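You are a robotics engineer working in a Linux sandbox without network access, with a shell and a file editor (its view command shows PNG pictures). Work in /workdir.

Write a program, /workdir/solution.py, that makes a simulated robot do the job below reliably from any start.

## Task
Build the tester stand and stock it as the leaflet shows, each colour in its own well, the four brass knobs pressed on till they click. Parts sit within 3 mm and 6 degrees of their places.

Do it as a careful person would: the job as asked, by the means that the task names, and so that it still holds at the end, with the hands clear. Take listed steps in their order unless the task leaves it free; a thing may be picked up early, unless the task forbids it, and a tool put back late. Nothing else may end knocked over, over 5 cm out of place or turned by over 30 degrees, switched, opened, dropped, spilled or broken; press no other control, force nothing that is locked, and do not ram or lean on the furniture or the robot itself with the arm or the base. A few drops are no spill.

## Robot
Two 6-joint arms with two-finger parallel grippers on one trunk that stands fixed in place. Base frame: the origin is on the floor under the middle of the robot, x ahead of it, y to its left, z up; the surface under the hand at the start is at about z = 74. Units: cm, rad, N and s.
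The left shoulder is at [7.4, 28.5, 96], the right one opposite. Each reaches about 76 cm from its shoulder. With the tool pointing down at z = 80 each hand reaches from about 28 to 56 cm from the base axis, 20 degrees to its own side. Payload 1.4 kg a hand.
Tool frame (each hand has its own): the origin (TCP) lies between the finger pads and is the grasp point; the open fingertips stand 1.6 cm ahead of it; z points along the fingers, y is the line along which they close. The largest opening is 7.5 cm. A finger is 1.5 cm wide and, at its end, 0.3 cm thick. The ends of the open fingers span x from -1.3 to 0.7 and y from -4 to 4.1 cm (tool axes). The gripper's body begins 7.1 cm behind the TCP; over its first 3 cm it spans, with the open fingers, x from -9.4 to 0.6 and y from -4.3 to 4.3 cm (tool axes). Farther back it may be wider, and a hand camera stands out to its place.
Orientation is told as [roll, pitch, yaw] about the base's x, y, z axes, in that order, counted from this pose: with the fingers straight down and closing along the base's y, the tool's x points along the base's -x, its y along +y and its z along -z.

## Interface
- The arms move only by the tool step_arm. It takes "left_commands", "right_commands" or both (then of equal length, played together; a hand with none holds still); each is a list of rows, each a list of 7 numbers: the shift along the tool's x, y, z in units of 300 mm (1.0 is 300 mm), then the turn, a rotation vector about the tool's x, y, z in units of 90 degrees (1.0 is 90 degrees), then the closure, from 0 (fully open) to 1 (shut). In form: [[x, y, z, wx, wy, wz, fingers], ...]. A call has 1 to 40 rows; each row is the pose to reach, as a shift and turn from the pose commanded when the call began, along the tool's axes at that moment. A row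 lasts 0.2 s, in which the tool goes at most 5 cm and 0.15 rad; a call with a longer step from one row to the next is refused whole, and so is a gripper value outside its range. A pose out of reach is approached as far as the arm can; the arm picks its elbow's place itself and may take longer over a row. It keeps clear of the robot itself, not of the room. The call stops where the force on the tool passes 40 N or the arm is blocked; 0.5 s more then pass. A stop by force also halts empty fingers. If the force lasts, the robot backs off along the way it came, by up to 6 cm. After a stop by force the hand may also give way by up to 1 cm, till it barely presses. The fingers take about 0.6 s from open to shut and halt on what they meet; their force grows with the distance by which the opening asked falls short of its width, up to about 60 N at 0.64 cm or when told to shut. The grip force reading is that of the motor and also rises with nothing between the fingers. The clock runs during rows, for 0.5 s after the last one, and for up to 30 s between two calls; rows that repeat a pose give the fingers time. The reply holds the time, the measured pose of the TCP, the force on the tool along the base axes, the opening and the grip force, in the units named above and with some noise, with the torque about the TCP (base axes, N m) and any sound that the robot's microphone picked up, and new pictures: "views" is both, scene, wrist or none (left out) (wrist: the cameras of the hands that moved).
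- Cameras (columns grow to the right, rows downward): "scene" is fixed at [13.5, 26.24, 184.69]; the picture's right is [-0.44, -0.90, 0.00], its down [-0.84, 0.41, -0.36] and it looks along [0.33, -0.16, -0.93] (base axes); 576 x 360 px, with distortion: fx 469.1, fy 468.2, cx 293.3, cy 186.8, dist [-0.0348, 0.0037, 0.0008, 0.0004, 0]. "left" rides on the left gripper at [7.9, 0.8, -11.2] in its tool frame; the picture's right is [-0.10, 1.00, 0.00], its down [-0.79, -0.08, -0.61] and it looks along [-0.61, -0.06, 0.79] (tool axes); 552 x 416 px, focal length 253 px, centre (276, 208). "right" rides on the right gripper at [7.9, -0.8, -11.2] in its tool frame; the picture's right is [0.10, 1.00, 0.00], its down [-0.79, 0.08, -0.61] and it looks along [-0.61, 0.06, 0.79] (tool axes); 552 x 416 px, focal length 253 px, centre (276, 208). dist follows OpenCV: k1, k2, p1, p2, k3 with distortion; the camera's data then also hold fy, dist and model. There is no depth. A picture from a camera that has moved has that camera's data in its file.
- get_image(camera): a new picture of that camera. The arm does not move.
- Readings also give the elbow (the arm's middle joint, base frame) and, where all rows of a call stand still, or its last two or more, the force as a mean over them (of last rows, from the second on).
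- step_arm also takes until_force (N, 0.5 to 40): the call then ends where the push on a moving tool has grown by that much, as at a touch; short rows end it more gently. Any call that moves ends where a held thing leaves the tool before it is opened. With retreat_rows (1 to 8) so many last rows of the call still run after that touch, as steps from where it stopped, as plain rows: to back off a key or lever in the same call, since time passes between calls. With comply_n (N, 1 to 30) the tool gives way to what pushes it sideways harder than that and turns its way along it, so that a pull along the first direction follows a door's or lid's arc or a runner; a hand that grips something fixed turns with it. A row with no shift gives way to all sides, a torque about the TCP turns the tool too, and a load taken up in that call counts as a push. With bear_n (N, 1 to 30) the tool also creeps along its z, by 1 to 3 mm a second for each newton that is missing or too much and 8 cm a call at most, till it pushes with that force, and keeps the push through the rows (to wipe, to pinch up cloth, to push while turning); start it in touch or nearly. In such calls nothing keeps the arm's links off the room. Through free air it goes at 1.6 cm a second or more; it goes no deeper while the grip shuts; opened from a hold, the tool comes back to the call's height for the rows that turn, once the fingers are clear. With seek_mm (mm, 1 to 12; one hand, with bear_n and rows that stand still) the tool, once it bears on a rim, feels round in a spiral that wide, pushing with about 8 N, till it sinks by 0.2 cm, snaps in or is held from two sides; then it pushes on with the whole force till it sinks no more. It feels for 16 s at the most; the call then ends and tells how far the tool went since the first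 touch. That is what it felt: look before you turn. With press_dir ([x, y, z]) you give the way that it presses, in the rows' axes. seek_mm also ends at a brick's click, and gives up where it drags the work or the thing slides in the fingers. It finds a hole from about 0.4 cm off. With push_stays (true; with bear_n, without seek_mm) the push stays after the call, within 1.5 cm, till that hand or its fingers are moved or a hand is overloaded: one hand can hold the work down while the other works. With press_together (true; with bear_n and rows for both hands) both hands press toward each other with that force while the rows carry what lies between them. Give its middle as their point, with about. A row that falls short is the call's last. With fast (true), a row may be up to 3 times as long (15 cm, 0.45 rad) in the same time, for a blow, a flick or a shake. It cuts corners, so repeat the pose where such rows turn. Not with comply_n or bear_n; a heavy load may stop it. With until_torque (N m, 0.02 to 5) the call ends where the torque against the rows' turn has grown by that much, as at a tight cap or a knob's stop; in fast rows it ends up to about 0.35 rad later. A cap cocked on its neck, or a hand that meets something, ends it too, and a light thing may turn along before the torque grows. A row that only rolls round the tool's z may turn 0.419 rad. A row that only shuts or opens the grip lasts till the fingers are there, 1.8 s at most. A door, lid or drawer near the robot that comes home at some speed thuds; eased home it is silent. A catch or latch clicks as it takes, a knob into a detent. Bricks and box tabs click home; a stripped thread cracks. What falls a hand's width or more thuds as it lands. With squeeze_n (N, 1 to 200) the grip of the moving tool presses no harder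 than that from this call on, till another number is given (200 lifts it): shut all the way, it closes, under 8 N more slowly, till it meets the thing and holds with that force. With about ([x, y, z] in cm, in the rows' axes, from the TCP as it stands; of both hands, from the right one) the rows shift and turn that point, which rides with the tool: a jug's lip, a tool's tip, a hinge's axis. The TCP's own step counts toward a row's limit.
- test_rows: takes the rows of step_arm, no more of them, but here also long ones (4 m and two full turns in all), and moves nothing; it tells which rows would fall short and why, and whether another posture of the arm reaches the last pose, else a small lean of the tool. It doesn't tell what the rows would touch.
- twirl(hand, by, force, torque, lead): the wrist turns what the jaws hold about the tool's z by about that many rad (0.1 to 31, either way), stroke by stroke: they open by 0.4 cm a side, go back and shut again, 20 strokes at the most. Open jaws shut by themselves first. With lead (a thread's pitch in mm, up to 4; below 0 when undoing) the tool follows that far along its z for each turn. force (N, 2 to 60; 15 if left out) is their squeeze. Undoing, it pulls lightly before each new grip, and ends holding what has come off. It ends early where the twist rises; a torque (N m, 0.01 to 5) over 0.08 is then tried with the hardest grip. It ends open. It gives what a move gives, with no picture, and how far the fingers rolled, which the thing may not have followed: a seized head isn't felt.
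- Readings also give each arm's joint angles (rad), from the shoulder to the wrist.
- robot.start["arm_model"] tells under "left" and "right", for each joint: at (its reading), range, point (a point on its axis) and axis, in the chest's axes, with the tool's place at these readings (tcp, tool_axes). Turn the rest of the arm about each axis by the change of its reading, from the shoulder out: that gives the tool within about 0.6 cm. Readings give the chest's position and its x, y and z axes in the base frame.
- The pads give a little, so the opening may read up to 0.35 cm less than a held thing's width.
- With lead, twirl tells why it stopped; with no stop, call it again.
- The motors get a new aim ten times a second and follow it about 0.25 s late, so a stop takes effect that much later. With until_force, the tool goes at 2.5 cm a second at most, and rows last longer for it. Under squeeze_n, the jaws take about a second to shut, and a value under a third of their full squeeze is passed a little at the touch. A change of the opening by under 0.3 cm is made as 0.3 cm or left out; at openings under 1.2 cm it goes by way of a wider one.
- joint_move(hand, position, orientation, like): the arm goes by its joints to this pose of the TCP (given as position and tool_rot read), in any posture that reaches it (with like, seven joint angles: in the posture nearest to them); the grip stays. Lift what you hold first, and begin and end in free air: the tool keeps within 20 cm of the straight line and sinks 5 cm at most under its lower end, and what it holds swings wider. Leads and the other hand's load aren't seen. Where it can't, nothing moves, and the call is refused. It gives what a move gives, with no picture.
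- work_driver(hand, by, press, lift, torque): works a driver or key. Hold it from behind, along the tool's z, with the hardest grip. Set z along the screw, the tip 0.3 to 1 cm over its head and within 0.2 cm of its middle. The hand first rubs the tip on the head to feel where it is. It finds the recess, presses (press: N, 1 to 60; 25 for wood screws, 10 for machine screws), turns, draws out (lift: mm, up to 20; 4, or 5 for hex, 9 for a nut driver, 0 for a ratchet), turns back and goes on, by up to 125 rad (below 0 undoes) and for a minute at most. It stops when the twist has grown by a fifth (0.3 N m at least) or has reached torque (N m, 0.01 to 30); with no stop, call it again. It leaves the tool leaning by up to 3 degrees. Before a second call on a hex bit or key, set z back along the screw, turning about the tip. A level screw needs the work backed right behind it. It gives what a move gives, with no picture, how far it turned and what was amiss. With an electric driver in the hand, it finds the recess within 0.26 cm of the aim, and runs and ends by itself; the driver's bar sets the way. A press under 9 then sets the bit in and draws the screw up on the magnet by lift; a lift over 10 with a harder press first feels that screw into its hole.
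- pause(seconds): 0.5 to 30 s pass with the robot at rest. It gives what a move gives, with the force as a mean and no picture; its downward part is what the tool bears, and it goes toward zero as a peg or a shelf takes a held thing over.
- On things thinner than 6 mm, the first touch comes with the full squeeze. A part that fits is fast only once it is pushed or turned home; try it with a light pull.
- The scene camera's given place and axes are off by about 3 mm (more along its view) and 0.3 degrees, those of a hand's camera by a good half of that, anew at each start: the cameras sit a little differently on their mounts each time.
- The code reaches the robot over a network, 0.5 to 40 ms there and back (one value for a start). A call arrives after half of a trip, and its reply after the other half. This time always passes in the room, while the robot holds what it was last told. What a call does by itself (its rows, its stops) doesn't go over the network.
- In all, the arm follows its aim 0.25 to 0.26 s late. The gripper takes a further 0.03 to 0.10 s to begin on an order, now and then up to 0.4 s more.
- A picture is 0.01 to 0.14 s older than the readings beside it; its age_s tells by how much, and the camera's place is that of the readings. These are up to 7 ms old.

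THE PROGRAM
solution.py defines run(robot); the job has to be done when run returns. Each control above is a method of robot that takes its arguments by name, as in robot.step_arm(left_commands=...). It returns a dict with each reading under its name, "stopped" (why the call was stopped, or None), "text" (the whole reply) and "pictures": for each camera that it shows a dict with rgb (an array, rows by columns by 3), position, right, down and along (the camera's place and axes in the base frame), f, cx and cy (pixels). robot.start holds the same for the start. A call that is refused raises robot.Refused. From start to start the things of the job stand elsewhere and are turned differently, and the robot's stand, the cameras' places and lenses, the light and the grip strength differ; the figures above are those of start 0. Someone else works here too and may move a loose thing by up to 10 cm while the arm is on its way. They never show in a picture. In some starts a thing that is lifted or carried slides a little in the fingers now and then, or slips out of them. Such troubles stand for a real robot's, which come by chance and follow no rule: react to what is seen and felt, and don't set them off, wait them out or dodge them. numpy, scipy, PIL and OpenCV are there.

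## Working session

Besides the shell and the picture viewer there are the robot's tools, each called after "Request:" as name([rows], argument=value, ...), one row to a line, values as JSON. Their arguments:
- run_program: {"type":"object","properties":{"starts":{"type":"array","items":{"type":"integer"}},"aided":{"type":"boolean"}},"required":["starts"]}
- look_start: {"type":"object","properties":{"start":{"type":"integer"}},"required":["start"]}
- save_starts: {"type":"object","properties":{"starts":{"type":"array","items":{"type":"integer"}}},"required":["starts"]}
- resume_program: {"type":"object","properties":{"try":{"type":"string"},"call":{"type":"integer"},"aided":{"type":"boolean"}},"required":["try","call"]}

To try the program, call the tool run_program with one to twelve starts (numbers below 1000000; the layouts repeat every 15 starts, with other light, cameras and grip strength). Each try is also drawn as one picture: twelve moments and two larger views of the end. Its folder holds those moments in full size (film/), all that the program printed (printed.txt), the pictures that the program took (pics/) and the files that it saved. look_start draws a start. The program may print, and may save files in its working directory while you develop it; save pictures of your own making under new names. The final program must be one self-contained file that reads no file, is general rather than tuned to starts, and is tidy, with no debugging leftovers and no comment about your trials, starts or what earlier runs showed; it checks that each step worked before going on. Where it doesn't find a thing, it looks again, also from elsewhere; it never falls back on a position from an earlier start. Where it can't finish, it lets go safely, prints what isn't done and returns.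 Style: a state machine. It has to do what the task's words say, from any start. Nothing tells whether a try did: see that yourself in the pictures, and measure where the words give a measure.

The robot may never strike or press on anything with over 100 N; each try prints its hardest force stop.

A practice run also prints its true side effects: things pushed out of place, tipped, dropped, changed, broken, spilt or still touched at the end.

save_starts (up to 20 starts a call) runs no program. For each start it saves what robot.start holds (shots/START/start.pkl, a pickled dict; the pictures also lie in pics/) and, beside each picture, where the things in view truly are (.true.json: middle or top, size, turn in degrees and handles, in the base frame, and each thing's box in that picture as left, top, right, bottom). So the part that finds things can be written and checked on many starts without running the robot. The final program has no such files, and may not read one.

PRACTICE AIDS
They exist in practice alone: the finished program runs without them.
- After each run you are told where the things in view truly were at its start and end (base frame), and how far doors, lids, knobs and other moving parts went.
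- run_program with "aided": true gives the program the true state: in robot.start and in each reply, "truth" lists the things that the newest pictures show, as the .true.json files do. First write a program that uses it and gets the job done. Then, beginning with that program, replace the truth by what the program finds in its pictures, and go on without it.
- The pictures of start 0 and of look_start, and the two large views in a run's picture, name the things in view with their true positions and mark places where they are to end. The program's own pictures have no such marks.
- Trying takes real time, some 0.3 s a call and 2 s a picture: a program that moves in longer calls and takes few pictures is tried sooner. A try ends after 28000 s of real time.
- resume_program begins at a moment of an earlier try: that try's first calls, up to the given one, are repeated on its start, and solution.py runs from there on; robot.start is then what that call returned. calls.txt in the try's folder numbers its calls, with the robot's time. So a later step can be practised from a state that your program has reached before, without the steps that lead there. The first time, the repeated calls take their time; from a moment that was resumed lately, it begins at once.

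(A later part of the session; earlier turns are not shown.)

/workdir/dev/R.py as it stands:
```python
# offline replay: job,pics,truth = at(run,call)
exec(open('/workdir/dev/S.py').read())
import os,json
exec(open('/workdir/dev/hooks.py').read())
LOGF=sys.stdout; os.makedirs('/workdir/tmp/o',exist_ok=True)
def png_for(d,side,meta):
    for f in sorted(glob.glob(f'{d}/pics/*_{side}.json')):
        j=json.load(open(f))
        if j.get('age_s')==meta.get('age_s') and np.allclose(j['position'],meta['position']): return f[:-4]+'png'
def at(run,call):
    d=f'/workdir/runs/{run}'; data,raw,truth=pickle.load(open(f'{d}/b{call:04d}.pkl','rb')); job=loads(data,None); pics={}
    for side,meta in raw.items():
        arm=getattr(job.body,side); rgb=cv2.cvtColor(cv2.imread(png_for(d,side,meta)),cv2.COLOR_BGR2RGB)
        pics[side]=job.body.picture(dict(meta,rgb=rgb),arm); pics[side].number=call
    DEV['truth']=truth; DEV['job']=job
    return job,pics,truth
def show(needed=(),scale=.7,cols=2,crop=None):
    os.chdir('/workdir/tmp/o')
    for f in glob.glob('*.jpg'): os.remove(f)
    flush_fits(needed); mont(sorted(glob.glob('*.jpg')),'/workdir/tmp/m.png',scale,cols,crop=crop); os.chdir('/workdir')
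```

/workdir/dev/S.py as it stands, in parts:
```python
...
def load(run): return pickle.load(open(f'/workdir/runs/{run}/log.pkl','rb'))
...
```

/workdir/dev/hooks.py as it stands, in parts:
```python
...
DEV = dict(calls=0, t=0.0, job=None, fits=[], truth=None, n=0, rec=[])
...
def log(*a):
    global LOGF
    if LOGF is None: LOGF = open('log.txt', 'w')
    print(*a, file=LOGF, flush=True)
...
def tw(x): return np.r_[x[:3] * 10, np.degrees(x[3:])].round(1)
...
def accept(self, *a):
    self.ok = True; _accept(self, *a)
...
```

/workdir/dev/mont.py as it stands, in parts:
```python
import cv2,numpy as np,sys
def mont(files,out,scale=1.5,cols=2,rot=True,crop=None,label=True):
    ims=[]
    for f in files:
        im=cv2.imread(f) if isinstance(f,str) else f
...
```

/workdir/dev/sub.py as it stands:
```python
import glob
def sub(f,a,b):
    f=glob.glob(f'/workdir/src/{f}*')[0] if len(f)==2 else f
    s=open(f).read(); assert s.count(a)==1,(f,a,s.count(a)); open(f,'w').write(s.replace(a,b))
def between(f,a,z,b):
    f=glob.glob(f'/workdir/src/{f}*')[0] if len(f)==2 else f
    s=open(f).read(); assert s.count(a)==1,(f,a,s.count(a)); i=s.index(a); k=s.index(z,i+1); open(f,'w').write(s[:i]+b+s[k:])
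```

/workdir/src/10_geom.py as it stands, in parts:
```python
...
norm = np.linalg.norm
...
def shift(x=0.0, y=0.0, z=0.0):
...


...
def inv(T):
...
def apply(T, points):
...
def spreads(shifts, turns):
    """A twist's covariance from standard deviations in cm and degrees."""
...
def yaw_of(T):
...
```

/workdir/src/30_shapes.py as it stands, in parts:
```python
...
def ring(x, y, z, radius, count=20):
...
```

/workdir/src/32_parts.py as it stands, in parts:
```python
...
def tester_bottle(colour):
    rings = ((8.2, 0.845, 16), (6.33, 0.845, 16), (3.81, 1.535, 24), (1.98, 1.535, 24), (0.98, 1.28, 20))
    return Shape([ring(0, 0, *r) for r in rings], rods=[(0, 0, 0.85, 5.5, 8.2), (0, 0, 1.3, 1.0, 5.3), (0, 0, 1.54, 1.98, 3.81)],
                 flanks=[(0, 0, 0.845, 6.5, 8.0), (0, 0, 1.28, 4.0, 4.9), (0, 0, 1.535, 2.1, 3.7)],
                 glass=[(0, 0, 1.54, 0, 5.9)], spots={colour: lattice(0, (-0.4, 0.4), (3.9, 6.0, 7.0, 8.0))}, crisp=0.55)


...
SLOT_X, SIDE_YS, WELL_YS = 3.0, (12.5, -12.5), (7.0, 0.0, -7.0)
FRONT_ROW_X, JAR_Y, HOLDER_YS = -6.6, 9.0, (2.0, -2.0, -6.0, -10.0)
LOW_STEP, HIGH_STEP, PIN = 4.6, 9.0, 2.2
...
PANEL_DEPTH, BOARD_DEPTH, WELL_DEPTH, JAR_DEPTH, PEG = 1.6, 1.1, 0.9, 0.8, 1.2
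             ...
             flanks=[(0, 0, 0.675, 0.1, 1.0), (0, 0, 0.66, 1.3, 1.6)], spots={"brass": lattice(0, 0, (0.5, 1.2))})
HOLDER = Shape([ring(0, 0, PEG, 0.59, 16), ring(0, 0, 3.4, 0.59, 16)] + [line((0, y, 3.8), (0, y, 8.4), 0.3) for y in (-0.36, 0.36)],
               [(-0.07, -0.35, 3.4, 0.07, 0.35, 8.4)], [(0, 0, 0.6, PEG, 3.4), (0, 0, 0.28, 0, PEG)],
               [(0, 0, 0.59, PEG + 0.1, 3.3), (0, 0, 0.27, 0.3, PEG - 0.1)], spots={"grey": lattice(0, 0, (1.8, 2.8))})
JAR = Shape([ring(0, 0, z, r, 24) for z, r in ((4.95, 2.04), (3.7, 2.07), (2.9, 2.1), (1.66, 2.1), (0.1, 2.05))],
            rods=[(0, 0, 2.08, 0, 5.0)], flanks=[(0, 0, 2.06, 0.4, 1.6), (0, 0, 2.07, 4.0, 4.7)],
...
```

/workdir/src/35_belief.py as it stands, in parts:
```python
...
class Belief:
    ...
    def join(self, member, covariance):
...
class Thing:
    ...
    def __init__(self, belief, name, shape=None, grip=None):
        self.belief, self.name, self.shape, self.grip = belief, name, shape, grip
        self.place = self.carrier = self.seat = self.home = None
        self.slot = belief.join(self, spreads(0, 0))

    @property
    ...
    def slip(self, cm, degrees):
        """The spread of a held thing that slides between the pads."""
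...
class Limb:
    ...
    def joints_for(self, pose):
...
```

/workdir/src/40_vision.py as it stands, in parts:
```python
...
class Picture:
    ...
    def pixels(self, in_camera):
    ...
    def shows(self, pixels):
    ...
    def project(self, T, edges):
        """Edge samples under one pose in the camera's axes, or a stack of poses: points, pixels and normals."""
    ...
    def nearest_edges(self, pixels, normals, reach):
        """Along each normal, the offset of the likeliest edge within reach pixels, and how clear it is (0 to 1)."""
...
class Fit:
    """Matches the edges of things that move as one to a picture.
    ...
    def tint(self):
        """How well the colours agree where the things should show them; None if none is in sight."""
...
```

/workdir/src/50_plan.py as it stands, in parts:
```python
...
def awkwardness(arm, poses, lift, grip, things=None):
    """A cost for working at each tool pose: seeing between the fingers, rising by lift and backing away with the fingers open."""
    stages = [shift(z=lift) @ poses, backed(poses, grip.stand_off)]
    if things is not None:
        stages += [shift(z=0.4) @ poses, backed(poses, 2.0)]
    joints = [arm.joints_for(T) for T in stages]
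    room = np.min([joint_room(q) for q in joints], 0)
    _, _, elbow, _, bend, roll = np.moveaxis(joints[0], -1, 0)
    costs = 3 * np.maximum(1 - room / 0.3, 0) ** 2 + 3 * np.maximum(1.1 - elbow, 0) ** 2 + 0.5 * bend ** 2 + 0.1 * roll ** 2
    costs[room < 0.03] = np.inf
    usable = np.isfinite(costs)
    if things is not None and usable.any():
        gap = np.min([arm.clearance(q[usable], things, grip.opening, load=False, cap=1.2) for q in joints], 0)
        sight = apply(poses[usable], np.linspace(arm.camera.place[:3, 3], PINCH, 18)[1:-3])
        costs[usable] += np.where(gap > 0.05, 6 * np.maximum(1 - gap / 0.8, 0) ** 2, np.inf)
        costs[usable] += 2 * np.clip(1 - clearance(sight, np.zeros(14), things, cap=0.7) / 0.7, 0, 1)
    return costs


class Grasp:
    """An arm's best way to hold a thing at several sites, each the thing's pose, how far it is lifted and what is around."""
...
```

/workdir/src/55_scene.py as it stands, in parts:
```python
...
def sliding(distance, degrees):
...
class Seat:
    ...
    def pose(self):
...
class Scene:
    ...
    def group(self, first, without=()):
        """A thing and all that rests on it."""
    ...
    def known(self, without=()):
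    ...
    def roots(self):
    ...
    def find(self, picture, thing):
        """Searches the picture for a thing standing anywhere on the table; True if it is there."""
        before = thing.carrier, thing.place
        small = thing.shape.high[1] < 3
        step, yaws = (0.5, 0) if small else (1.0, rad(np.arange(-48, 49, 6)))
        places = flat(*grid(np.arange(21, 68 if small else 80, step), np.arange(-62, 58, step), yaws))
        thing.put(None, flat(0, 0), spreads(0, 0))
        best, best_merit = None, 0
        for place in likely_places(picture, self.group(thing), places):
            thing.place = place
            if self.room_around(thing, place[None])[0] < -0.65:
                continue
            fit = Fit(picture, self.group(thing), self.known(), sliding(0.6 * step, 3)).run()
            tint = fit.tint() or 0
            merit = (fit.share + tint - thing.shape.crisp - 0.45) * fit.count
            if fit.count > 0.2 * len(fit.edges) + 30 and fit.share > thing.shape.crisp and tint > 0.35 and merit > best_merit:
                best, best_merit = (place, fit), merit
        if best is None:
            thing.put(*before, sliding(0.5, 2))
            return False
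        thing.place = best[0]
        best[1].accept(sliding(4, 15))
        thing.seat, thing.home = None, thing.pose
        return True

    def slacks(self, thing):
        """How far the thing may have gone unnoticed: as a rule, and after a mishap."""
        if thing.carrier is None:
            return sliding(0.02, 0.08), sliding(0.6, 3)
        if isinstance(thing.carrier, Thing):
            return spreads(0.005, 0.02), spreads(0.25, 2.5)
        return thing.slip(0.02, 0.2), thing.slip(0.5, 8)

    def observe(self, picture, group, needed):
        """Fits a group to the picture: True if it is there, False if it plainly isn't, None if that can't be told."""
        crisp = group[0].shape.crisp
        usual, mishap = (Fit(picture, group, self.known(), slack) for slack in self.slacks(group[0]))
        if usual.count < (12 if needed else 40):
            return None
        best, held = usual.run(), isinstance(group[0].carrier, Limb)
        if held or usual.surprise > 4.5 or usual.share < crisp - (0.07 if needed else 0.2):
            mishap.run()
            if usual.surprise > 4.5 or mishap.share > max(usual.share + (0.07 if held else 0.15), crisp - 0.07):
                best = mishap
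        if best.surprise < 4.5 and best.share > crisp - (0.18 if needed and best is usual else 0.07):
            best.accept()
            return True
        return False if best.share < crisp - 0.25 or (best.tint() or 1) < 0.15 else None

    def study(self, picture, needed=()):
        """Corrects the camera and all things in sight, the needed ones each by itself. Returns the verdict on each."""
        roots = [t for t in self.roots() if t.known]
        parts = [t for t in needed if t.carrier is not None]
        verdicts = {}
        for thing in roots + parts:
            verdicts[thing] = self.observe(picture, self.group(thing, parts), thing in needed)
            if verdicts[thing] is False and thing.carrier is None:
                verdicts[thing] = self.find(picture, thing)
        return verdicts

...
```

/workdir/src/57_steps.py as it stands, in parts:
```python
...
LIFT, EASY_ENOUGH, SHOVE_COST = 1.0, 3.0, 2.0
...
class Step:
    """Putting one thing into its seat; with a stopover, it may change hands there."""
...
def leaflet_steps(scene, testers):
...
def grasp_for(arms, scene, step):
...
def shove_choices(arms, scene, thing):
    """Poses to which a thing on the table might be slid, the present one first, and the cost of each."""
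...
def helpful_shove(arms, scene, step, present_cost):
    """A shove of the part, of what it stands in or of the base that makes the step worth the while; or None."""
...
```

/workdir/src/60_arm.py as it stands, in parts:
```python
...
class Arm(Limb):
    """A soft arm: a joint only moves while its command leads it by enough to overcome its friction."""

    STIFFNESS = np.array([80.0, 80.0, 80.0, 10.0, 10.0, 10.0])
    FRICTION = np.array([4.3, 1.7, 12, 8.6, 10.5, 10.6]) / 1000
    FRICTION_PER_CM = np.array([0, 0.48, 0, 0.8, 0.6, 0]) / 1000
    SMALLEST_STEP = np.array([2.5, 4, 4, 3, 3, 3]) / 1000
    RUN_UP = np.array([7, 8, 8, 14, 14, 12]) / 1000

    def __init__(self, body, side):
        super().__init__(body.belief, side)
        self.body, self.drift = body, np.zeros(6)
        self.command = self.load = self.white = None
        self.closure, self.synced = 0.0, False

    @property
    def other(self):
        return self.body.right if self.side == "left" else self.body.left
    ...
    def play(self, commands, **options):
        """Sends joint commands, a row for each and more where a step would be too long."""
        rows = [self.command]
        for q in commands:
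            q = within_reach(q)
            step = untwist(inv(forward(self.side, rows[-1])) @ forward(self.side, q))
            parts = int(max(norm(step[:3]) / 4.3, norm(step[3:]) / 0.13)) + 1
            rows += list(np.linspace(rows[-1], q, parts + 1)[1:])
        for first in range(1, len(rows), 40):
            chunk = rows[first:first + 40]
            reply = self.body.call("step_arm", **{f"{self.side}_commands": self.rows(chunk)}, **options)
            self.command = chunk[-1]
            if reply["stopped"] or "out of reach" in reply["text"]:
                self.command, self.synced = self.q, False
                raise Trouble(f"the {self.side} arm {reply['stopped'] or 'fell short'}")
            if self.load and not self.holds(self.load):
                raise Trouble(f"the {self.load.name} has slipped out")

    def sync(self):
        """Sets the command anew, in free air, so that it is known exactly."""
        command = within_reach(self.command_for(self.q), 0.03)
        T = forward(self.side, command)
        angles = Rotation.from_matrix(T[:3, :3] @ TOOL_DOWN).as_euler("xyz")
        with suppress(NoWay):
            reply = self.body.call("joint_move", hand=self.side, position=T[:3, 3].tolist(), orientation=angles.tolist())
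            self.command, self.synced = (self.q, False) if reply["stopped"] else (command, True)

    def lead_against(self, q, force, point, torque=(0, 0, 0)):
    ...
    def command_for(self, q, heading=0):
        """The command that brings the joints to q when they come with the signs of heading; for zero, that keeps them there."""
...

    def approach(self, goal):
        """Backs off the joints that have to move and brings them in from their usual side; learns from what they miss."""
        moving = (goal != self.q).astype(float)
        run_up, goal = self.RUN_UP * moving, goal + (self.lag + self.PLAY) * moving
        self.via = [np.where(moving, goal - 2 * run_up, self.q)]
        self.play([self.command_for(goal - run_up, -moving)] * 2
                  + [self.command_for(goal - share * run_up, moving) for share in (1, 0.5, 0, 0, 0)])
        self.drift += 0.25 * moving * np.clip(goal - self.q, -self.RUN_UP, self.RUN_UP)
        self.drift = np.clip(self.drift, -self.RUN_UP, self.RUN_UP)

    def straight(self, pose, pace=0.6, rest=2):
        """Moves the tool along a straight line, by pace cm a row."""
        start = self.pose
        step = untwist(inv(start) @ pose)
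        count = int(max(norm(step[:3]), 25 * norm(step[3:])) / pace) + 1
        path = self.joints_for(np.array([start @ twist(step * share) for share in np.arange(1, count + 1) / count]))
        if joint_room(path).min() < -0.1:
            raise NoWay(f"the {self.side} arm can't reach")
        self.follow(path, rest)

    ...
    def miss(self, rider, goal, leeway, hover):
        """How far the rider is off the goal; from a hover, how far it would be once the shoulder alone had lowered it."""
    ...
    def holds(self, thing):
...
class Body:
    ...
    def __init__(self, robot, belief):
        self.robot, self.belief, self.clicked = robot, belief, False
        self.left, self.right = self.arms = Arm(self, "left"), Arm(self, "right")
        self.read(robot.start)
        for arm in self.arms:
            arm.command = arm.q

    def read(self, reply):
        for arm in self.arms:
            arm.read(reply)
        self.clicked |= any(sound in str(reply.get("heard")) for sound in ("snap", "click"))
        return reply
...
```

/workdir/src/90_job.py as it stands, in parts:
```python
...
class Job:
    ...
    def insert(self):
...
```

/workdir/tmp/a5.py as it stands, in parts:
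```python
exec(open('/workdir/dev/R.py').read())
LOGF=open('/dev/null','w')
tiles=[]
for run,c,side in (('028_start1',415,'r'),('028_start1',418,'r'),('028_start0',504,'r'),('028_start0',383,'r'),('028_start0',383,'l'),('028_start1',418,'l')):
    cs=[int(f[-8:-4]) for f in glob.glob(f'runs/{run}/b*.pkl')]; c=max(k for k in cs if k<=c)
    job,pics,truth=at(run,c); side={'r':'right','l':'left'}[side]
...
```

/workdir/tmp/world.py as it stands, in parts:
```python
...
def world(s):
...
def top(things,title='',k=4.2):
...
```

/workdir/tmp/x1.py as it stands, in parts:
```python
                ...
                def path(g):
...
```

View /workdir/tmp/m.png

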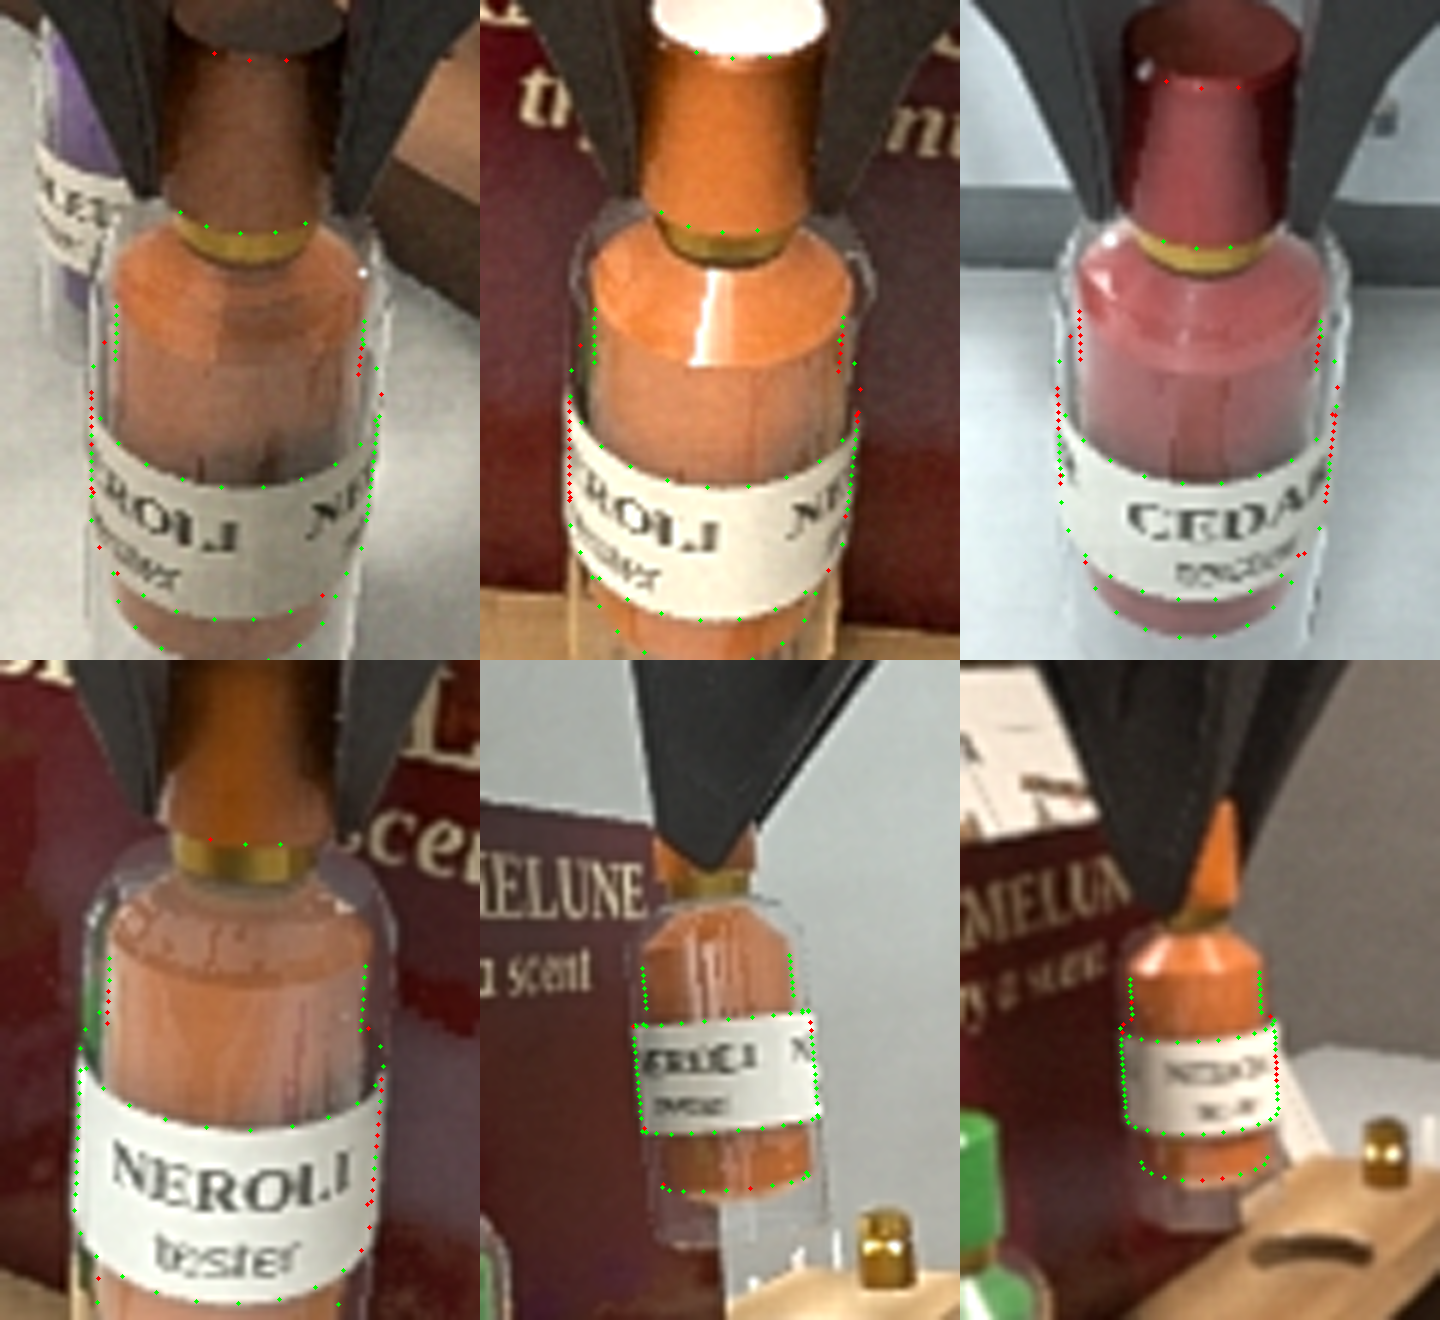

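```bash
cd /workdir && cat > tmp/a6.py <<'E'
exec(open('/workdir/dev/R.py').read())
LOGF=open('/dev/null','w')
from collections import defaultdict
R=defaultdict(list)
for run in ('028_start0','028_start1'):
  for fn in sorted(glob.glob(f'runs/{run}/b*.pkl')):
    c=int(fn[-8:-4])
    if c<170 or c%2: continue
    job,pics,truth=at(run,c)
    if not job.step: continue
    t=job.step.thing; kind=t.name.split()[-1]
    if kind not in ('tester','holder','knob','jar'): continue
    for side,pic in pics.items():
        job.scene.study(pic,())
        f=Fit(pic,[t],job.scene.known(),spreads(.05,.3)).run()
        if f.count<12 or f.share<.6: continue
        P,px,n=pic.project(f.relative,f.edges); s=pic.shows(px); o,cl=pic.nearest_edges(px,n,2.0)
        E=f.edges; r=norm(E[:,:2],axis=1); flank=abs(E[:,5])>.9
        out=pic.pixels(apply(f.relative,E[:,:3]+.01*np.c_[E[:,:2]/r[:,None],0*r]))-px
        up=pic.pixels(apply(f.relative,E[:,:3]+[0,0,.01]))-px
        own='own' if t.carrier is pic.camera.carrier else 'oth'
        for i in np.flatnonzero(s&(cl>.2)):
            if flank[i]: R[kind,'flank r',round(r[i],3),own].append(o[i]/(out[i]@n[i])*.01)
            elif abs(up[i]@n[i])>0.8*norm(up[i]) and E[i,:2]@inv(f.relative)[:2,3]>0: R[kind,'ring z',round(E[i,2],2),own].append(o[i]/(up[i]@n[i])*.01)
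    DEV['fits']=[]
for k in sorted(R): print(k,len(R[k]),'median %.3f'%np.median(R[k]),'iqr %.3f'%np.subtract(*np.percentile(R[k],[75,25])))
E
time python3 tmp/a6.py
```

```text
('holder', 'flank r', np.float64(0.27), 'oth') 4 median -0.041 iqr 0.180
('holder', 'flank r', np.float64(0.27), 'own') 271 median 0.005 iqr 0.036
('holder', 'flank r', np.float64(0.36), 'oth') 443 median 0.000 iqr 0.031
('holder', 'flank r', np.float64(0.36), 'own') 1 median 0.036 iqr 0.000
('holder', 'flank r', np.float64(0.59), 'oth') 416 median 0.015 iqr 0.038
('holder', 'ring z', np.float64(1.2), 'oth') 67 median 0.004 iqr 0.020
('holder', 'ring z', np.float64(1.2), 'own') 121 median 0.000 iqr 0.019
('holder', 'ring z', np.float64(3.4), 'oth') 68 median 0.003 iqr 0.058
('holder', 'ring z', np.float64(3.4), 'own') 41 median 0.002 iqr 0.010
('jar', 'flank r', np.float64(2.06), 'oth') 36 median -0.005 iqr 0.029
('jar', 'flank r', np.float64(2.06), 'own') 17 median -0.004 iqr 0.109
('jar', 'flank r', np.float64(2.07), 'oth') 18 median 0.012 iqr 0.111
('jar', 'ring z', np.float64(0.1), 'oth') 13 median -0.003 iqr 0.057
('jar', 'ring z', np.float64(0.1), 'own') 4 median -0.010 iqr 0.029
('jar', 'ring z', np.float64(1.66), 'oth') 14 median 0.004 iqr 0.019
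('jar', 'ring z', np.float64(1.66), 'own') 5 median 0.005 iqr 0.033
('jar', 'ring z', np.float64(2.9), 'oth') 7 median 0.000 iqr 0.021
('jar', 'ring z', np.float64(2.9), 'own') 5 median 0.003 iqr 0.014
('jar', 'ring z', np.float64(3.7), 'oth') 7 median 0.039 iqr 0.042
('jar', 'ring z', np.float64(3.7), 'own') 5 median 0.033 iqr 0.020
('jar', 'ring z', np.float64(4.95), 'oth') 5 median -0.000 iqr 0.004
('jar', 'ring z', np.float64(4.95), 'own') 5 median -0.039 iqr 0.009
('knob', 'flank r', np.float64(0.66), 'oth') 78 median -0.013 iqr 0.050
('knob', 'flank r', np.float64(0.675), 'oth') 182 median 0.001 iqr 0.025
('knob', 'ring z', np.float64(-0.0), 'oth') 86 median -0.003 iqr 0.016
('knob', 'ring z', np.float64(-0.0), 'own') 114 median -0.003 iqr 0.015
('knob', 'ring z', np.float64(1.74), 'oth') 78 median 0.006 iqr 0.031
('knob', 'ring z', np.float64(1.74), 'own') 45 median 0.012 iqr 0.027
('tester', 'flank r', np.float64(0.845), 'oth') 616 median 0.019 iqr 0.045
('tester', 'flank r', np.float64(0.845), 'own') 1 median 0.063 iqr 0.000
('tester', 'flank r', np.float64(1.28), 'oth') 809 median 0.009 iqr 0.057
('tester', 'flank r', np.float64(1.28), 'own') 546 median 0.014 iqr 0.045
('tester', 'flank r', np.float64(1.535), 'oth') 1387 median 0.032 iqr 0.051
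('tester', 'flank r', np.float64(1.535), 'own') 931 median 0.010 iqr 0.045
('tester', 'ring z', np.float64(0.98), 'oth') 342 median -0.021 iqr 0.144
('tester', 'ring z', np.float64(0.98), 'own') 165 median 0.006 iqr 0.032
('tester', 'ring z', np.float64(1.98), 'oth') 439 median -0.003 iqr 0.029
('tester', 'ring z', np.float64(1.98), 'own') 205 median 0.002 iqr 0.017
('tester', 'ring z', np.float64(3.81), 'oth') 469 median 0.003 iqr 0.025
('tester', 'ring z', np.float64(3.81), 'own') 214 median 0.002 iqr 0.019
('tester', 'ring z', np.float64(6.33), 'oth') 133 median -0.022 iqr 0.053
('tester', 'ring z', np.float64(6.33), 'own') 144 median -0.030 iqr 0.029
('tester', 'ring z', np.float64(8.2), 'oth') 138 median 0.025 iqr 0.138
('tester', 'ring z', np.float64(8.2), 'own') 111 median 0.036 iqr 0.059
real	0m48.627s
user	0m48.043s
sys	0m0.572s
```

```bash
cd /workdir && cat > dev/appstat.py <<'E'
# appstat.py RUN... : precision of approach() by elbow angle
import sys,re,glob,pickle,numpy as np
np.set_printoptions(precision=1,suppress=True,linewidth=200)
D=[]
for d in [d for a in sys.argv[1:] for d in sorted(glob.glob(f'/workdir/runs/{a}*'))]:
    rec={r['n']:r for r in pickle.load(open(d+'/rec.pkl','rb'))}
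    for l in open(d+'/log.txt'):
        if 'RECOVER' in l and 'stopped' in l: break
        m=re.match(r'\s+c(\d+) app (\d+) left\[(.*?)\] \[(.*?)\]',l)
        if m:
            r=rec[int(m[1])]; side='left' if 'left_commands' in r['kw'] else 'right'
            D.append((r['q'][side][2],[str(j) in m[2] for j in range(6)],np.array(m[3].split(),float),np.array(m[4].split(),float)))
q=np.array([d[0] for d in D]); M=np.array([d[1] for d in D]); L=np.array([d[2] for d in D]); P=np.array([d[3] for d in D])
for a,b in ((0,.8),(.8,1),(1,1.2),(1.2,1.5),(1.5,2),(2,4)):
    s=(q>=a)&(q<b)
    if s.sum(): print(a,b,'n',s.sum(),'median |xy| %.1f |z| %.1f'%(np.median(norm:=np.hypot(*P[s,:2].T)),np.median(abs(P[s,2]))),'p90 %.1f'%np.percentile(norm,90),'moving rms',np.array([np.sqrt((L[s&M[:,j],j]**2).mean()) for j in range(6)]),'idle',np.array([np.sqrt((L[s&~M[:,j],j]**2).mean()) if (s&~M[:,j]).any() else 0 for j in range(6)]))
E
python3 dev/appstat.py 028 027 026 2>/dev/null; cat tmp/plan1.py
```

```text
0 0.8 n 39 median |xy| 1.5 |z| 1.6 p90 3.7 moving rms [ 2.1 10.2 17.6  8.3  4.4  6.1] idle [ 1.2  5.8 10.5  5.9  1.9  1.1]
0.8 1 n 77 median |xy| 1.6 |z| 1.4 p90 3.2 moving rms [2.3 6.5 6.6 6.9 3.8 3.6] idle [1.1 1.7 7.6 3.3 1.6 0.9]
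1 1.2 n 135 median |xy| 1.1 |z| 0.5 p90 3.2 moving rms [2.8 5.5 9.3 5.4 3.4 2.9] idle [1.1 1.5 3.  2.2 1.5 1. ]
1.2 1.5 n 49 median |xy| 1.2 |z| 0.4 p90 2.8 moving rms [3.3 3.4 5.9 5.  3.3 2.7] idle [1.1 1.1 2.5 1.8 1.4 1. ]
1.5 2 n 73 median |xy| 1.1 |z| 0.5 p90 2.5 moving rms [3.1 3.6 4.1 5.  4.  2.7] idle [1.1 1.2 1.6 1.9 0.9 1. ]
2 4 n 71 median |xy| 1.1 |z| 0.4 p90 2.6 moving rms [3.4 2.8 3.4 4.3 3.2 3.5] idle [1.6 1.2 1.1 1.2 1.4 1. ]
exec(open('tmp/world.py').read())
for s in map(int,sys.argv[1:]):
    body,sc=world(s); out=[]; t0=time.time(); arms=body.arms
    for t in sc.on_table(): t.home=t.pose
    S=leaflet_steps(sc,list(sc.testers.values()))
    while S:
        st=S[0]; g=grasp_for(arms,sc,st)
        if g.cost>EASY_ENOUGH and st.stopover: S.insert(0,Step(st.thing,st.stopover)); st.stopover=None; continue
        if g.cost>EASY_ENOUGH:
            t1=time.time(); sh=helpful_shove(arms,sc,st,g.cost)
            if sh:
                d=sh.pose[:2,3]-sh.thing.pose[:2,3]; out.append(f'[{g.cost:.0f}:{sh.thing.name[:4]} {d[0]:.0f},{d[1]:.0f},{np.degrees(yaw_of(sh.pose)-yaw_of(sh.thing.pose)):.0f} {sh.grasp.arm.side[0]}{sh.grasp.cost:.0f} {time.time()-t1:.0f}s]'); sh.thing.place=sh.pose; continue
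        if g.cost>1.5 or len(S)>11 and not st.clicks: out.append(f'{st.thing.name[:2]}{g.arm.side[0].upper()}{g.cost:.1f}@{np.degrees(np.arccos(-g.holds[0][2,2])):.0f}')
        st.thing.carrier,st.thing.place,st.thing.seat=st.seat.carrier,st.seat.place,st.seat; S.pop(0)
    print(s,' '.join(out),f'{time.time()-t0:.1f}s')
```

```bash
cd /workdir && cat tmp/world.py dev/S.py; ls tmp/lay*; cat > tmp/e1.py <<'E'
import sys; sys.path.insert(0,'dev')
from sub import *
sub('32','((8.2, 0.845, 16), (6.33, 0.845, 16), (3.81, 1.535, 24), (1.98, 1.535, 24), (0.98, 1.28, 20))','((8.24, 0.86, 16), (6.3, 0.86, 16), (3.81, 1.565, 24), (1.98, 1.565, 24), (0.98, 1.29, 20))')
sub('32','(0, 0, 1.54, 1.98, 3.81)]','(0, 0, 1.57, 1.98, 3.81)]')
sub('32','flanks=[(0, 0, 0.845, 6.5, 8.0), (0, 0, 1.28, 4.0, 4.9), (0, 0, 1.535, 2.1, 3.7)]','flanks=[(0, 0, 0.86, 6.5, 8.0), (0, 0, 1.29, 4.0, 4.9), (0, 0, 1.565, 2.1, 3.7)]')
sub('32','ring(0, 0, PEG, 0.59, 16), ring(0, 0, 3.4, 0.59, 16)]','ring(0, 0, PEG, 0.6, 24), ring(0, 0, 3.4, 0.6, 24)]')
sub('32','[(0, 0, 0.59, PEG + 0.1, 3.3)','[(0, 0, 0.6, PEG + 0.1, 3.3)')
sub('32','(3.7, 2.07)','(3.73, 2.07)')
sub('32','(2.0, -2.0, -6.0, -10.0)','(-10.0, -6.0, -2.0, 2.0)')
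between('60','    def approach(self, goal):','    def straight','''    def approach(self, goal):
        """Backs off the joints that have to move, toward the robot, and brings them in from there; learns from what they miss."""
        moving = goal != self.q
        heading = self.HEADING * moving
        run_up, goal = self.RUN_UP * heading, goal + self.lag * moving + self.PLAY * heading
        self.via = [goal - 2 * run_up]
        self.play([self.command_for(goal - run_up, -heading)] * 2
                  + [self.command_for(goal - share * run_up, heading) for share in (1, 0.5, 0, 0, 0)])
        self.drift += 0.25 * moving * np.clip(goal - self.q, -self.RUN_UP, self.RUN_UP)
        self.drift = np.clip(self.drift, -self.RUN_UP, self.RUN_UP)

''')
sub('60','''    RUN_UP = np.array([7, 8, 8, 14, 14, 12]) / 1000
''','''    RUN_UP = np.array([7, 8, 8, 14, 14, 12]) / 1000
    HEADING = np.array([1, 1, -1, -1, 1, 1])
''')
sub('60','''                self.command, self.synced = self.q, False
                raise''','''                self.body.lose_commands()
                raise''')
sub('60','''            self.command, self.synced = (self.q, False) if reply["stopped"] else (command, True)
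''','''            self.command, self.synced = command, True
            if reply["stopped"]:
                self.body.lose_commands()
''')
sub('60','''        self.read(robot.start)
        for arm in self.arms:
            arm.command = arm.q
''','''        self.read(robot.start)
        self.lose_commands()

    def lose_commands(self):
        """At the start and after a stop, all that is known of either arm's command is that it is near the reading."""
        for arm in self.arms:
            arm.command, arm.synced = arm.q, False
''')
between('55','    def slacks(self, thing):','    def study(','''    def slacks(self, thing):
        """How far the thing may have gone unnoticed: as a rule, and after each kind of mishap."""
        if thing.carrier is None:
            return sliding(0.02, 0.08), sliding(0.6, 3)
        if isinstance(thing.carrier, Thing):
            return spreads(0.005, 0.02), spreads(0.25, 2.5)
        return thing.slip(0.02, 0.2), spreads((0.04, 0.04, 0.6), 0.5), thing.slip(0.08, 5)

    def observe(self, picture, group, needed):
        """Fits a group to the picture: True if it is there, False if it plainly isn't, None if that can't be told."""
        crisp = group[0].shape.crisp
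        usual, *mishaps = (Fit(picture, group, self.known(), slack) for slack in self.slacks(group[0]))
        if usual.count < (12 if needed else 40):
            return None
        best = usual.run()
        doubt = 0.85 if isinstance(group[0].carrier, Limb) else crisp - (0.07 if needed else 0.2)
        if usual.surprise > 4.5 or usual.share < doubt:
            mishap = max((fit.run() for fit in mishaps), key=lambda fit: fit.share - 0.02 * fit.surprise)
            if usual.surprise > 4.5 or mishap.share > max(usual.share + 0.12 + 3 / max(usual.count, 1), crisp - 0.07):
                best = mishap
        if best.surprise < 4.5 and best.share > crisp - (0.18 if needed and best is usual else 0.07):
            best.accept()
            return True
        return False if best.share < crisp - 0.25 or (best.tint() or 1) < 0.15 else None

''')
sub('55','''        thing.seat, thing.home = None, thing.pose
''','''        thing.seat, thing.home = None, thing.home if thing.shoved else thing.pose
''')
sub('35','''        self.place = self.carrier = self.seat = self.home = None
''','''        self.place = self.carrier = self.seat = self.home = None
        self.shoved = False
''')
E
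python3 tmp/e1.py
```

```text
exec(open('dev/S.py').read())
class FakeRobot:
    def __init__(s):
        s.start=dict(left_position=[29,30,101],left_tool_rot=[0,0,0],left_width=7.5,right_position=[29,-31,101],right_tool_rot=[0,0,0],right_width=7.5,text='')
def world(s):
    B=Belief(); body=Body(FakeRobot(),B); sc=Scene(B)
    P=pickle.load(open(f'tmp/lay{s}.pkl','rb'))
    for t,p in zip(sc.things,P):
        if t.carrier is None: t.place=p
    return body,sc
def top(things,title='',k=4.2):
    im=np.full((int(80*k),int(115*k),3),255,np.uint8); P=lambda p:(int((58-p[1])*k),int((85-p[0])*k))
    for t in things:
        for e in apply(t.pose,t.shape.edges[:,:3]): cv2.circle(im,P(e),0,(0,0,0),-1)
    for s in SHOULDER.values(): cv2.circle(im,P(s),3,(0,0,255),-1); cv2.circle(im,P(s),int(53*k),(200,200,255),1)
    cv2.putText(im,title,(3,12),0,.45,(0,0,200)); cv2.rectangle(im,(0,0),im.shape[1::-1],(128,128,128)); return im
import glob,sys,pickle,time
sys.path.insert(0,'/workdir/dev')
exec(compile(''.join(open(f).read() for f in sorted(glob.glob('/workdir/src/*.py'))),'all','exec'))
from mont import mont
np.set_printoptions(precision=2,suppress=True,linewidth=170)
def read_pose(r,side): return frame(Rotation.from_euler('xyz',r[side+'_tool_rot']).as_matrix()@TOOL_DOWN,r[side+'_position'])
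def cam_pose(d): return frame(Rotation.from_matrix(np.array([d['right'],d['down'],d['along']]).T).as_matrix(),d['position'])
def qcov(side,q,cam,sig):
    J=jacobian(side,q,cam[:3,3]); J=np.vstack([cam[:3,:3].T@J[:3],cam[:3,:3].T@J[3:]]); return J@np.diag(np.broadcast_to(sig,6)**2)@J.T
def draw(fits,k=2):
    pic=fits[0].picture; im=cv2.resize(cv2.cvtColor(pic.rgb,cv2.COLOR_RGB2BGR),None,fx=k,fy=k,interpolation=cv2.INTER_CUBIC)
    for f in fits:
        P,px,n=f.project(f.relative(f.x),f.edges); s=pic.shows(px)
        if not s.any(): continue
        o,c=pic.nearest_edges(px[s],n[s],1.5)
        for q,oo,cc in zip(px[s],o,c): cv2.circle(im,tuple(((q+.5)*k-.5).round().astype(int)),1,(0,255,0) if abs(oo)<.8 and cc>.1 else (0,0,255),-1)
    return im
def truth_pose(t,z=None): return flat(t['centre'][0],t['centre'][1],rad(t['yaw']+90),t['foot_top_z'][0] if z is None else z)
def rectify(pic,Trel,o,du,dv,w,h,k=60,ticks=.5):
    # plane through o (object frame); picture right = du, up = dv; spans +-w, +-h
    U,V=np.meshgrid(np.arange(-w,w,1/k),np.arange(h,-h,-1/k)); o,du,dv=map(np.array,(o,du,dv))
    uv=pic.pixels(apply(Trel,o+U[...,None]*du+V[...,None]*dv)).astype(np.float32)
    im=cv2.remap(cv2.cvtColor((255*(pic.rgb/255.)**.75).astype(np.uint8),cv2.COLOR_RGB2BGR),uv[...,0],uv[...,1],cv2.INTER_CUBIC)
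    u0,v0=o@du,o@dv
    for u in np.arange(np.ceil((u0-w)/ticks)*ticks,u0+w,ticks):
        c=int(round((u-u0+w)*k)); im[:8,c:c+1]=(0,255,255); im[::10,c:c+1]=(0,255,255); cv2.putText(im,'%g'%round(u*du.sum(),2),(c-10,20),0,.35,(0,255,255))
    for v in np.arange(np.ceil((v0-h)/ticks)*ticks,v0+h,ticks):
        r=int(round((v0+h-v)*k)); im[r:r+1,:8]=(0,255,255); im[r:r+1,::10]=(0,255,255); cv2.putText(im,'%g'%round(v,2),(10,r+4),0,.35,(0,255,255))
    return im
def load(run): return pickle.load(open(f'/workdir/runs/{run}/log.pkl','rb'))
def rawpic(l,sig=[.01,.015,.02,.03,.03,.04]):
    side=l['side'];d=l['r']['pictures'][side];cam=cam_pose(d);q=inverse(side,read_pose(l['r'],side))
    pic=Picture(d,cam,qcov(side,q,cam,sig)+spreads(.2,.3)); pic.block_gripper(nominal_mount(side),l['r'][side+'_width'],side); return pic
def plot(series,xr,yr,title='',w=300,h=260,gs=10):
    im=np.full((h,w,3),255,np.uint8); X=lambda x:int((x-xr[0])/(xr[1]-xr[0])*w); Y=lambda y:int((yr[1]-y)/(yr[1]-yr[0])*h)
    for g in np.arange(-100,101)*gs: c=(0,0,0) if g==0 else (220,220,220); cv2.line(im,(X(g),0),(X(g),h),c); cv2.line(im,(0,Y(g)),(w,Y(g)),c)
    for (xs,ys),c in zip(series,[(200,0,0),(0,0,220),(0,150,0),(200,0,200)]*5):
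        for x,y in zip(xs,ys): cv2.circle(im,(X(x),Y(y)),2,c,-1)
    cv2.putText(im,title,(3,12),0,.45,(0,0,0)); cv2.rectangle(im,(0,0),(w-1,h-1),0); return im
def mr(q): return np.round(np.asarray(q) * 1000).astype(int)
def tw(x): return np.r_[x[:3] * 10, np.degrees(x[3:])].round(1)
tmp/lay.py
tmp/lay0.pkl
tmp/lay1.pkl
tmp/lay10.pkl
tmp/lay11.pkl
tmp/lay2.pkl
tmp/lay3.pkl
tmp/lay4.pkl
tmp/lay5.pkl
tmp/lay6.pkl
tmp/lay7.pkl
tmp/lay8.pkl
tmp/lay9.pkl
```

```bash
cd /workdir && cat > tmp/plan1.py <<'E'
exec(open('tmp/world.py').read())
def simulate(s):
    body,sc=world(s); out=[]; t0=time.time(); arms=body.arms
    for t in sc.roots(): t.home=t.pose
    S=leaflet_steps(sc,list(sc.testers.values())); n=0
    while S and n<40:
        n+=1
        st=S[0]; g=grasp_for(arms,sc,st)
        if g.cost>EASY_ENOUGH and st.stopover: S.insert(0,Step(st.thing,st.stopover)); st.stopover=None; continue
        if g.cost>EASY_ENOUGH:
            t1=time.time(); sh=helpful_shove(arms,sc,st,g.cost)
            if sh:
                d=sh.pose[:2,3]-sh.thing.pose[:2,3]; out.append(f'[{g.cost:.0f}:{sh.thing.name[:4]} {d[0]:.0f},{d[1]:.0f},{np.degrees(yaw_of(sh.pose)-yaw_of(sh.thing.pose)):.0f} {sh.grasp.arm.side[0]}{sh.grasp.cost:.0f}]'); sh.thing.place=sh.pose; continue
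        e=[g.arm.joints_for(shift(z=l)@p@h)[2] for (p,l),h in zip(st.sites,g.holds)]
        if g.cost>2 or min(e)<.95: out.append(f'{st.thing.name[:3]}{g.arm.side[0].upper()}{g.cost:.1f}@{np.degrees(np.arccos(-g.holds[0][2,2])):.0f}({e[0]:.2f},{e[1]:.2f})')
        st.thing.carrier,st.thing.place,st.thing.seat=st.seat.carrier,st.seat.place,st.seat; S.pop(0)
    off=inv(sc.base.home)@sc.base.pose
    print(s,' '.join(out),f'base {norm(off[:2,3]):.1f}/{np.degrees(yaw_of(off)):.0f} {time.time()-t0:.0f}s',flush=True)
for s in map(int,sys.argv[1:]): simulate(s)
E
(python3 tmp/plan1.py 0 1 2 3 4 5 > tmp/p1.txt &  python3 tmp/plan1.py 6 7 8 9 10 11 > tmp/p2.txt; wait); cat tmp/p1.txt tmp/p2.txt
```

```text
0 sidL2.2@50(1.48,2.11) plaL1.0@20(2.34,0.74) [inf:base -4,2,14 l0] sloL1.2@25(1.13,0.81) knoR1.2@40(1.52,0.74) [inf:rack -2,0,24 l3] namL1.3@45(1.03,0.93) greR0.9@40(2.36,0.84) base 4.1/14 6s
1 sidR0.5@35(0.90,1.74) sidL1.5@35(0.68,0.95) plaL3.0@40(2.53,0.69) [inf:base -4,0,24 r0] sloL1.1@40(1.49,0.90) [inf:rack 0,0,38 l1] namL1.6@50(0.87,0.95) base 3.8/24 7s
2 sidL1.4@45(1.43,0.84) sidL1.3@35(0.71,1.72) [inf:plai 2,-2,24 l0] sloL1.8@30(1.34,0.82) [inf:rack 0,2,24 l1] namL1.8@50(0.97,0.93) greL0.9@50(0.93,1.86) purR0.1@20(2.35,0.93) base 0.0/0 5s
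3 sidL1.1@45(0.91,1.69) sidL2.3@50(1.42,1.86) [inf:base -4,2,14 l0] sloL1.2@40(1.56,0.92) knoR0.4@30(1.69,0.85) namLinf@10(-0.80,-1.64) base 4.1/14 5s
4 sidL2.3@65(0.73,2.06) sidL2.4@50(0.99,2.01) plaL2.1@25(1.86,0.67) [5:base -4,0,14 r0] sloL0.9@30(1.15,0.88) [inf:rack -4,0,14 l1] namL1.4@45(0.77,1.04) base 3.8/14 5s
5 sidL1.7@50(0.77,1.82) sidR1.1@50(0.86,1.80) sidL2.3@50(1.25,1.89) plaR0.8@35(1.32,0.84) [7:base -4,0,6 l0] sloL1.7@40(1.45,0.69) knoR0.6@40(1.64,0.94) [inf:rack -2,4,6 l5] namL2.4@55(0.85,0.77) greL0.6@40(0.89,1.36) pinR0.1@25(1.93,0.94) base 3.8/6 6s
6 sidL1.4@45(1.49,0.80) sidL1.1@35(0.83,1.65) plaL0.6@15(2.28,0.91) sloL1.3@35(1.36,0.83) [inf:rack -2,4,24 l1] namL2.1@50(1.11,0.77) greR0.8@35(2.35,0.84) base 0.0/-0 6s
7 sidL2.1@50(1.43,2.20) plaL2.1@10(1.74,1.22) [inf:slot 0,0,24 l1] sloL2.3@40(0.98,0.62) knoR0.5@35(1.69,0.94) [inf:rack -6,2,38 l1] [5:base -4,2,6 l0] namL1.5@45(0.95,0.92) base 4.1/6 7s
8 sidL1.0@45(0.87,1.71) sidR0.3@30(0.91,1.72) sidL2.3@50(1.55,1.97) plaR1.0@40(0.84,1.50) sloL3.4@45(1.38,0.78) [inf:rack 0,0,14 l1] namL2.9@60(1.18,0.82) bloR0.4@30(0.93,1.93) base 0.0/0 6s
9 sidL1.5@55(1.40,0.84) sidL2.2@50(1.63,2.15) plaR1.8@45(0.69,1.69) sloL1.9@40(1.43,0.76) [inf:rack 0,0,24 l1] namL3.3@65(0.87,0.86) greR0.6@35(2.36,0.83) base 0.0/-0 5s
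10 sidL2.2@50(1.09,2.07) plaL0.8@30(2.25,0.92) [inf:base -4,2,24 l0] sloL1.5@20(0.85,0.69) knoR0.3@30(1.67,0.91) [inf:rack -4,-2,24 l1] namL2.9@65(0.78,1.63) base 4.1/24 6s
11 sidL0.8@45(0.90,1.50) sidR0.8@40(0.83,1.84) sidL2.2@50(1.54,1.82) [inf:base -4,2,14 l0] sloL1.4@40(1.56,0.80) [inf:rack -4,2,14 l0] namL2.1@55(0.94,0.93) bloR0.1@25(0.95,2.10) base 4.1/14 6s
```

```bash
cd /workdir && python3 - <<'E'
import sys; sys.path.insert(0,'dev')
from sub import *
sub('50','3 * np.maximum(1.1 - elbow, 0) ** 2','10 * np.maximum(1.1 - elbow, 0) ** 2')
E
(python3 tmp/plan1.py 0 1 2 3 4 5 > tmp/p1.txt &  python3 tmp/plan1.py 6 7 8 9 10 11 > tmp/p2.txt; wait); cat tmp/p1.txt tmp/p2.txt
```

```text
0 sidL2.2@50(1.48,2.11) plaL1.7@25(2.31,0.87) [inf:base -4,2,24 l0] knoR1.2@40(1.52,0.90) [inf:rack -4,0,24 l1] base 4.1/24 6s
1 sidL2.2@50(1.74,1.75) plaL3.5@45(2.55,0.88) [inf:base -4,0,24 r0] [inf:rack -2,0,38 l1] namL1.6@50(1.08,0.95) base 3.8/24 7s
2 sidL2.2@50(1.73,2.28) [inf:plai 2,-2,24 l0] sloL2.3@30(1.34,0.82) [inf:rack -2,2,24 l1] namL1.9@50(1.14,0.93) base 0.0/0 6s
3 sidL2.3@50(1.42,1.86) [inf:base -4,2,14 l0] sloL1.4@40(1.56,0.92) namLinf@10(-0.80,-1.64) base 4.1/14 6s
4 sidL3.3@65(0.73,2.06) sidL2.5@50(0.99,2.01) plaL3.0@30(1.82,0.89) [7:base -4,0,6 l0] sloL1.7@35(1.10,0.91) [inf:rack -4,2,14 l2] namL2.0@55(0.94,1.16) base 3.8/6 6s
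5 sidL2.3@50(1.25,1.89) plaR1.1@40(1.45,0.94) [9:base -4,0,6 l0] sloL2.5@40(1.41,0.84) knoR0.8@40(1.64,0.94) [inf:rack -2,4,6 l5] namL3.1@65(0.95,1.07) base 3.8/6 7s
6 sidL1.6@35(0.83,1.65) plaL0.9@15(2.28,0.91) sloL1.8@35(1.36,0.83) [inf:rack -2,4,24 l1] namL2.3@55(1.15,0.93) base 0.0/-0 6s
7 sidL2.1@50(1.43,2.20) plaL2.1@10(1.74,1.22) [inf:slot -2,-2,24 l1] sloL2.8@45(1.13,0.81) [inf:rack -6,2,38 l1] [6:base -4,2,6 l0] base 4.1/6 8s
8 sidL2.3@50(1.55,1.97) [4:base -4,2,6 r0] sloL1.2@35(1.50,0.94) [inf:rack -2,2,14 l3] base 4.1/6 6s
9 sidL2.2@50(1.63,2.15) plaR3.0@45(0.69,1.69) sloL2.3@45(1.42,0.90) [inf:rack -2,0,24 l2] namL3.6@65(1.06,0.86) base 0.0/-0 7s
10 sidL2.2@50(1.09,2.07) [inf:base -4,2,24 l0] sloL3.1@25(0.77,0.92) [inf:rack -4,-2,24 l2] namL3.6@65(0.78,1.63) base 4.1/24 8s
11 sidL2.2@50(1.54,1.82) [inf:base -4,2,14 l0] sloL1.7@40(1.53,0.95) [inf:rack -2,4,24 l5] namL2.1@55(1.14,0.93) base 4.1/14 7s
```

```bash
cd /workdir && cat > tmp/a7.py <<'E'
exec(open('tmp/world.py').read())
ims=[]
for s in (3,5,11,7):
    body,sc=world(s); arms=body.arms
    for t in sc.roots(): t.home=t.pose
    S=leaflet_steps(sc,list(sc.testers.values()))
    for st in S[:8]: st.thing.carrier,st.thing.place,st.thing.seat=st.seat.carrier,st.seat.place,st.seat
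    ims.append(top(sc.things,str(s)))
    st=S[8]; rack=sc.rack
    print(s,'rack',rack.pose[:2,3],np.degrees(yaw_of(rack.pose)))
    print('  rack grasp',Grasp(body.left,rack,[(rack.pose,0.4,sc.known(without=[rack]))]).cost, 'free', Grasp(body.left,rack,[(rack.pose,0.4,None)]).cost)
    P,c=shove_choices(arms,sc,rack); print('  choices',len(P))
    if s==3:
        home=rack.place; L=[]
        for p,cc in zip(P,c):
            rack.place=p; g=Grasp(body.left,sc.board,[(sc.board.pose,2.6,sc.known(without=[sc.board]))]).cost; rack.place=home
            L.append((g+cc,g,cc,tw(np.r_[(p-home)[:3,3],0,0,yaw_of(p)-yaw_of(home)])))
        for l in sorted(L,key=lambda l:l[0])[:8]: print('   ',l)
cv2.imwrite('tmp/m.png',np.vstack([np.hstack(ims[:2]),np.hstack(ims[2:])]))
E
python3 tmp/a7.py
```

```text
3 rack [65.69 23.94] 10.549830311614116
  rack grasp 0.3746415332539464 free 0.3746415332539464
  choices 235
    (np.float64(3.7342322455850434), np.float64(0.3392685173855939), np.float64(3.3949637281994494), array([-38.,   0.,  -0.,   0.,   0.,  24.]))
    (np.float64(3.742222725946985), np.float64(0.3641687804447249), np.float64(3.3780539455022605), array([-38.,  15.,  -0.,   0.,   0.,  24.]))
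    (np.float64(3.7524570542634073), np.float64(0.7708800153796758), np.float64(2.9815770388837315), array([-38.,   0.,  -0.,   0.,   0.,  14.]))
    (np.float64(3.8321683165722757), np.float64(0.8340883580438027), np.float64(2.998079958528473), array([-38.,  15.,  -0.,   0.,   0.,  14.]))
    (np.float64(3.8534454381227445), np.float64(0.3217306450375995), np.float64(3.531714793085145), array([-38., -15.,  -0.,   0.,   0.,  24.]))
    (np.float64(3.9253558749516744), np.float64(0.5996845109242179), np.float64(3.3256713640274564), array([-20.,  15.,  -0.,   0.,   0.,  24.]))
    (np.float64(3.9819446095526456), np.float64(1.092321505932523), np.float64(2.8896231036201225), array([-20., -15.,  -0.,   0.,   0.,  14.]))
    (np.float64(4.006592587740976), np.float64(1.2040680561538712), np.float64(2.802524531587105), array([-20.,   0.,  -0.,   0.,   0.,  14.]))
5 rack [66.5  29.85] 23.45665191725063
  rack grasp 1.148838014197421 free 0.6703031420812877
  choices 244
11 rack [65.33 24.2 ] 3.745552100443204
  rack grasp 0.21979143705840617 free 0.21979143705840617
  choices 273
7 rack [69.62 33.56] -4.072757076437205
  rack grasp 0.23043897510847272 free 0.23043897510847272
  choices 321
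```

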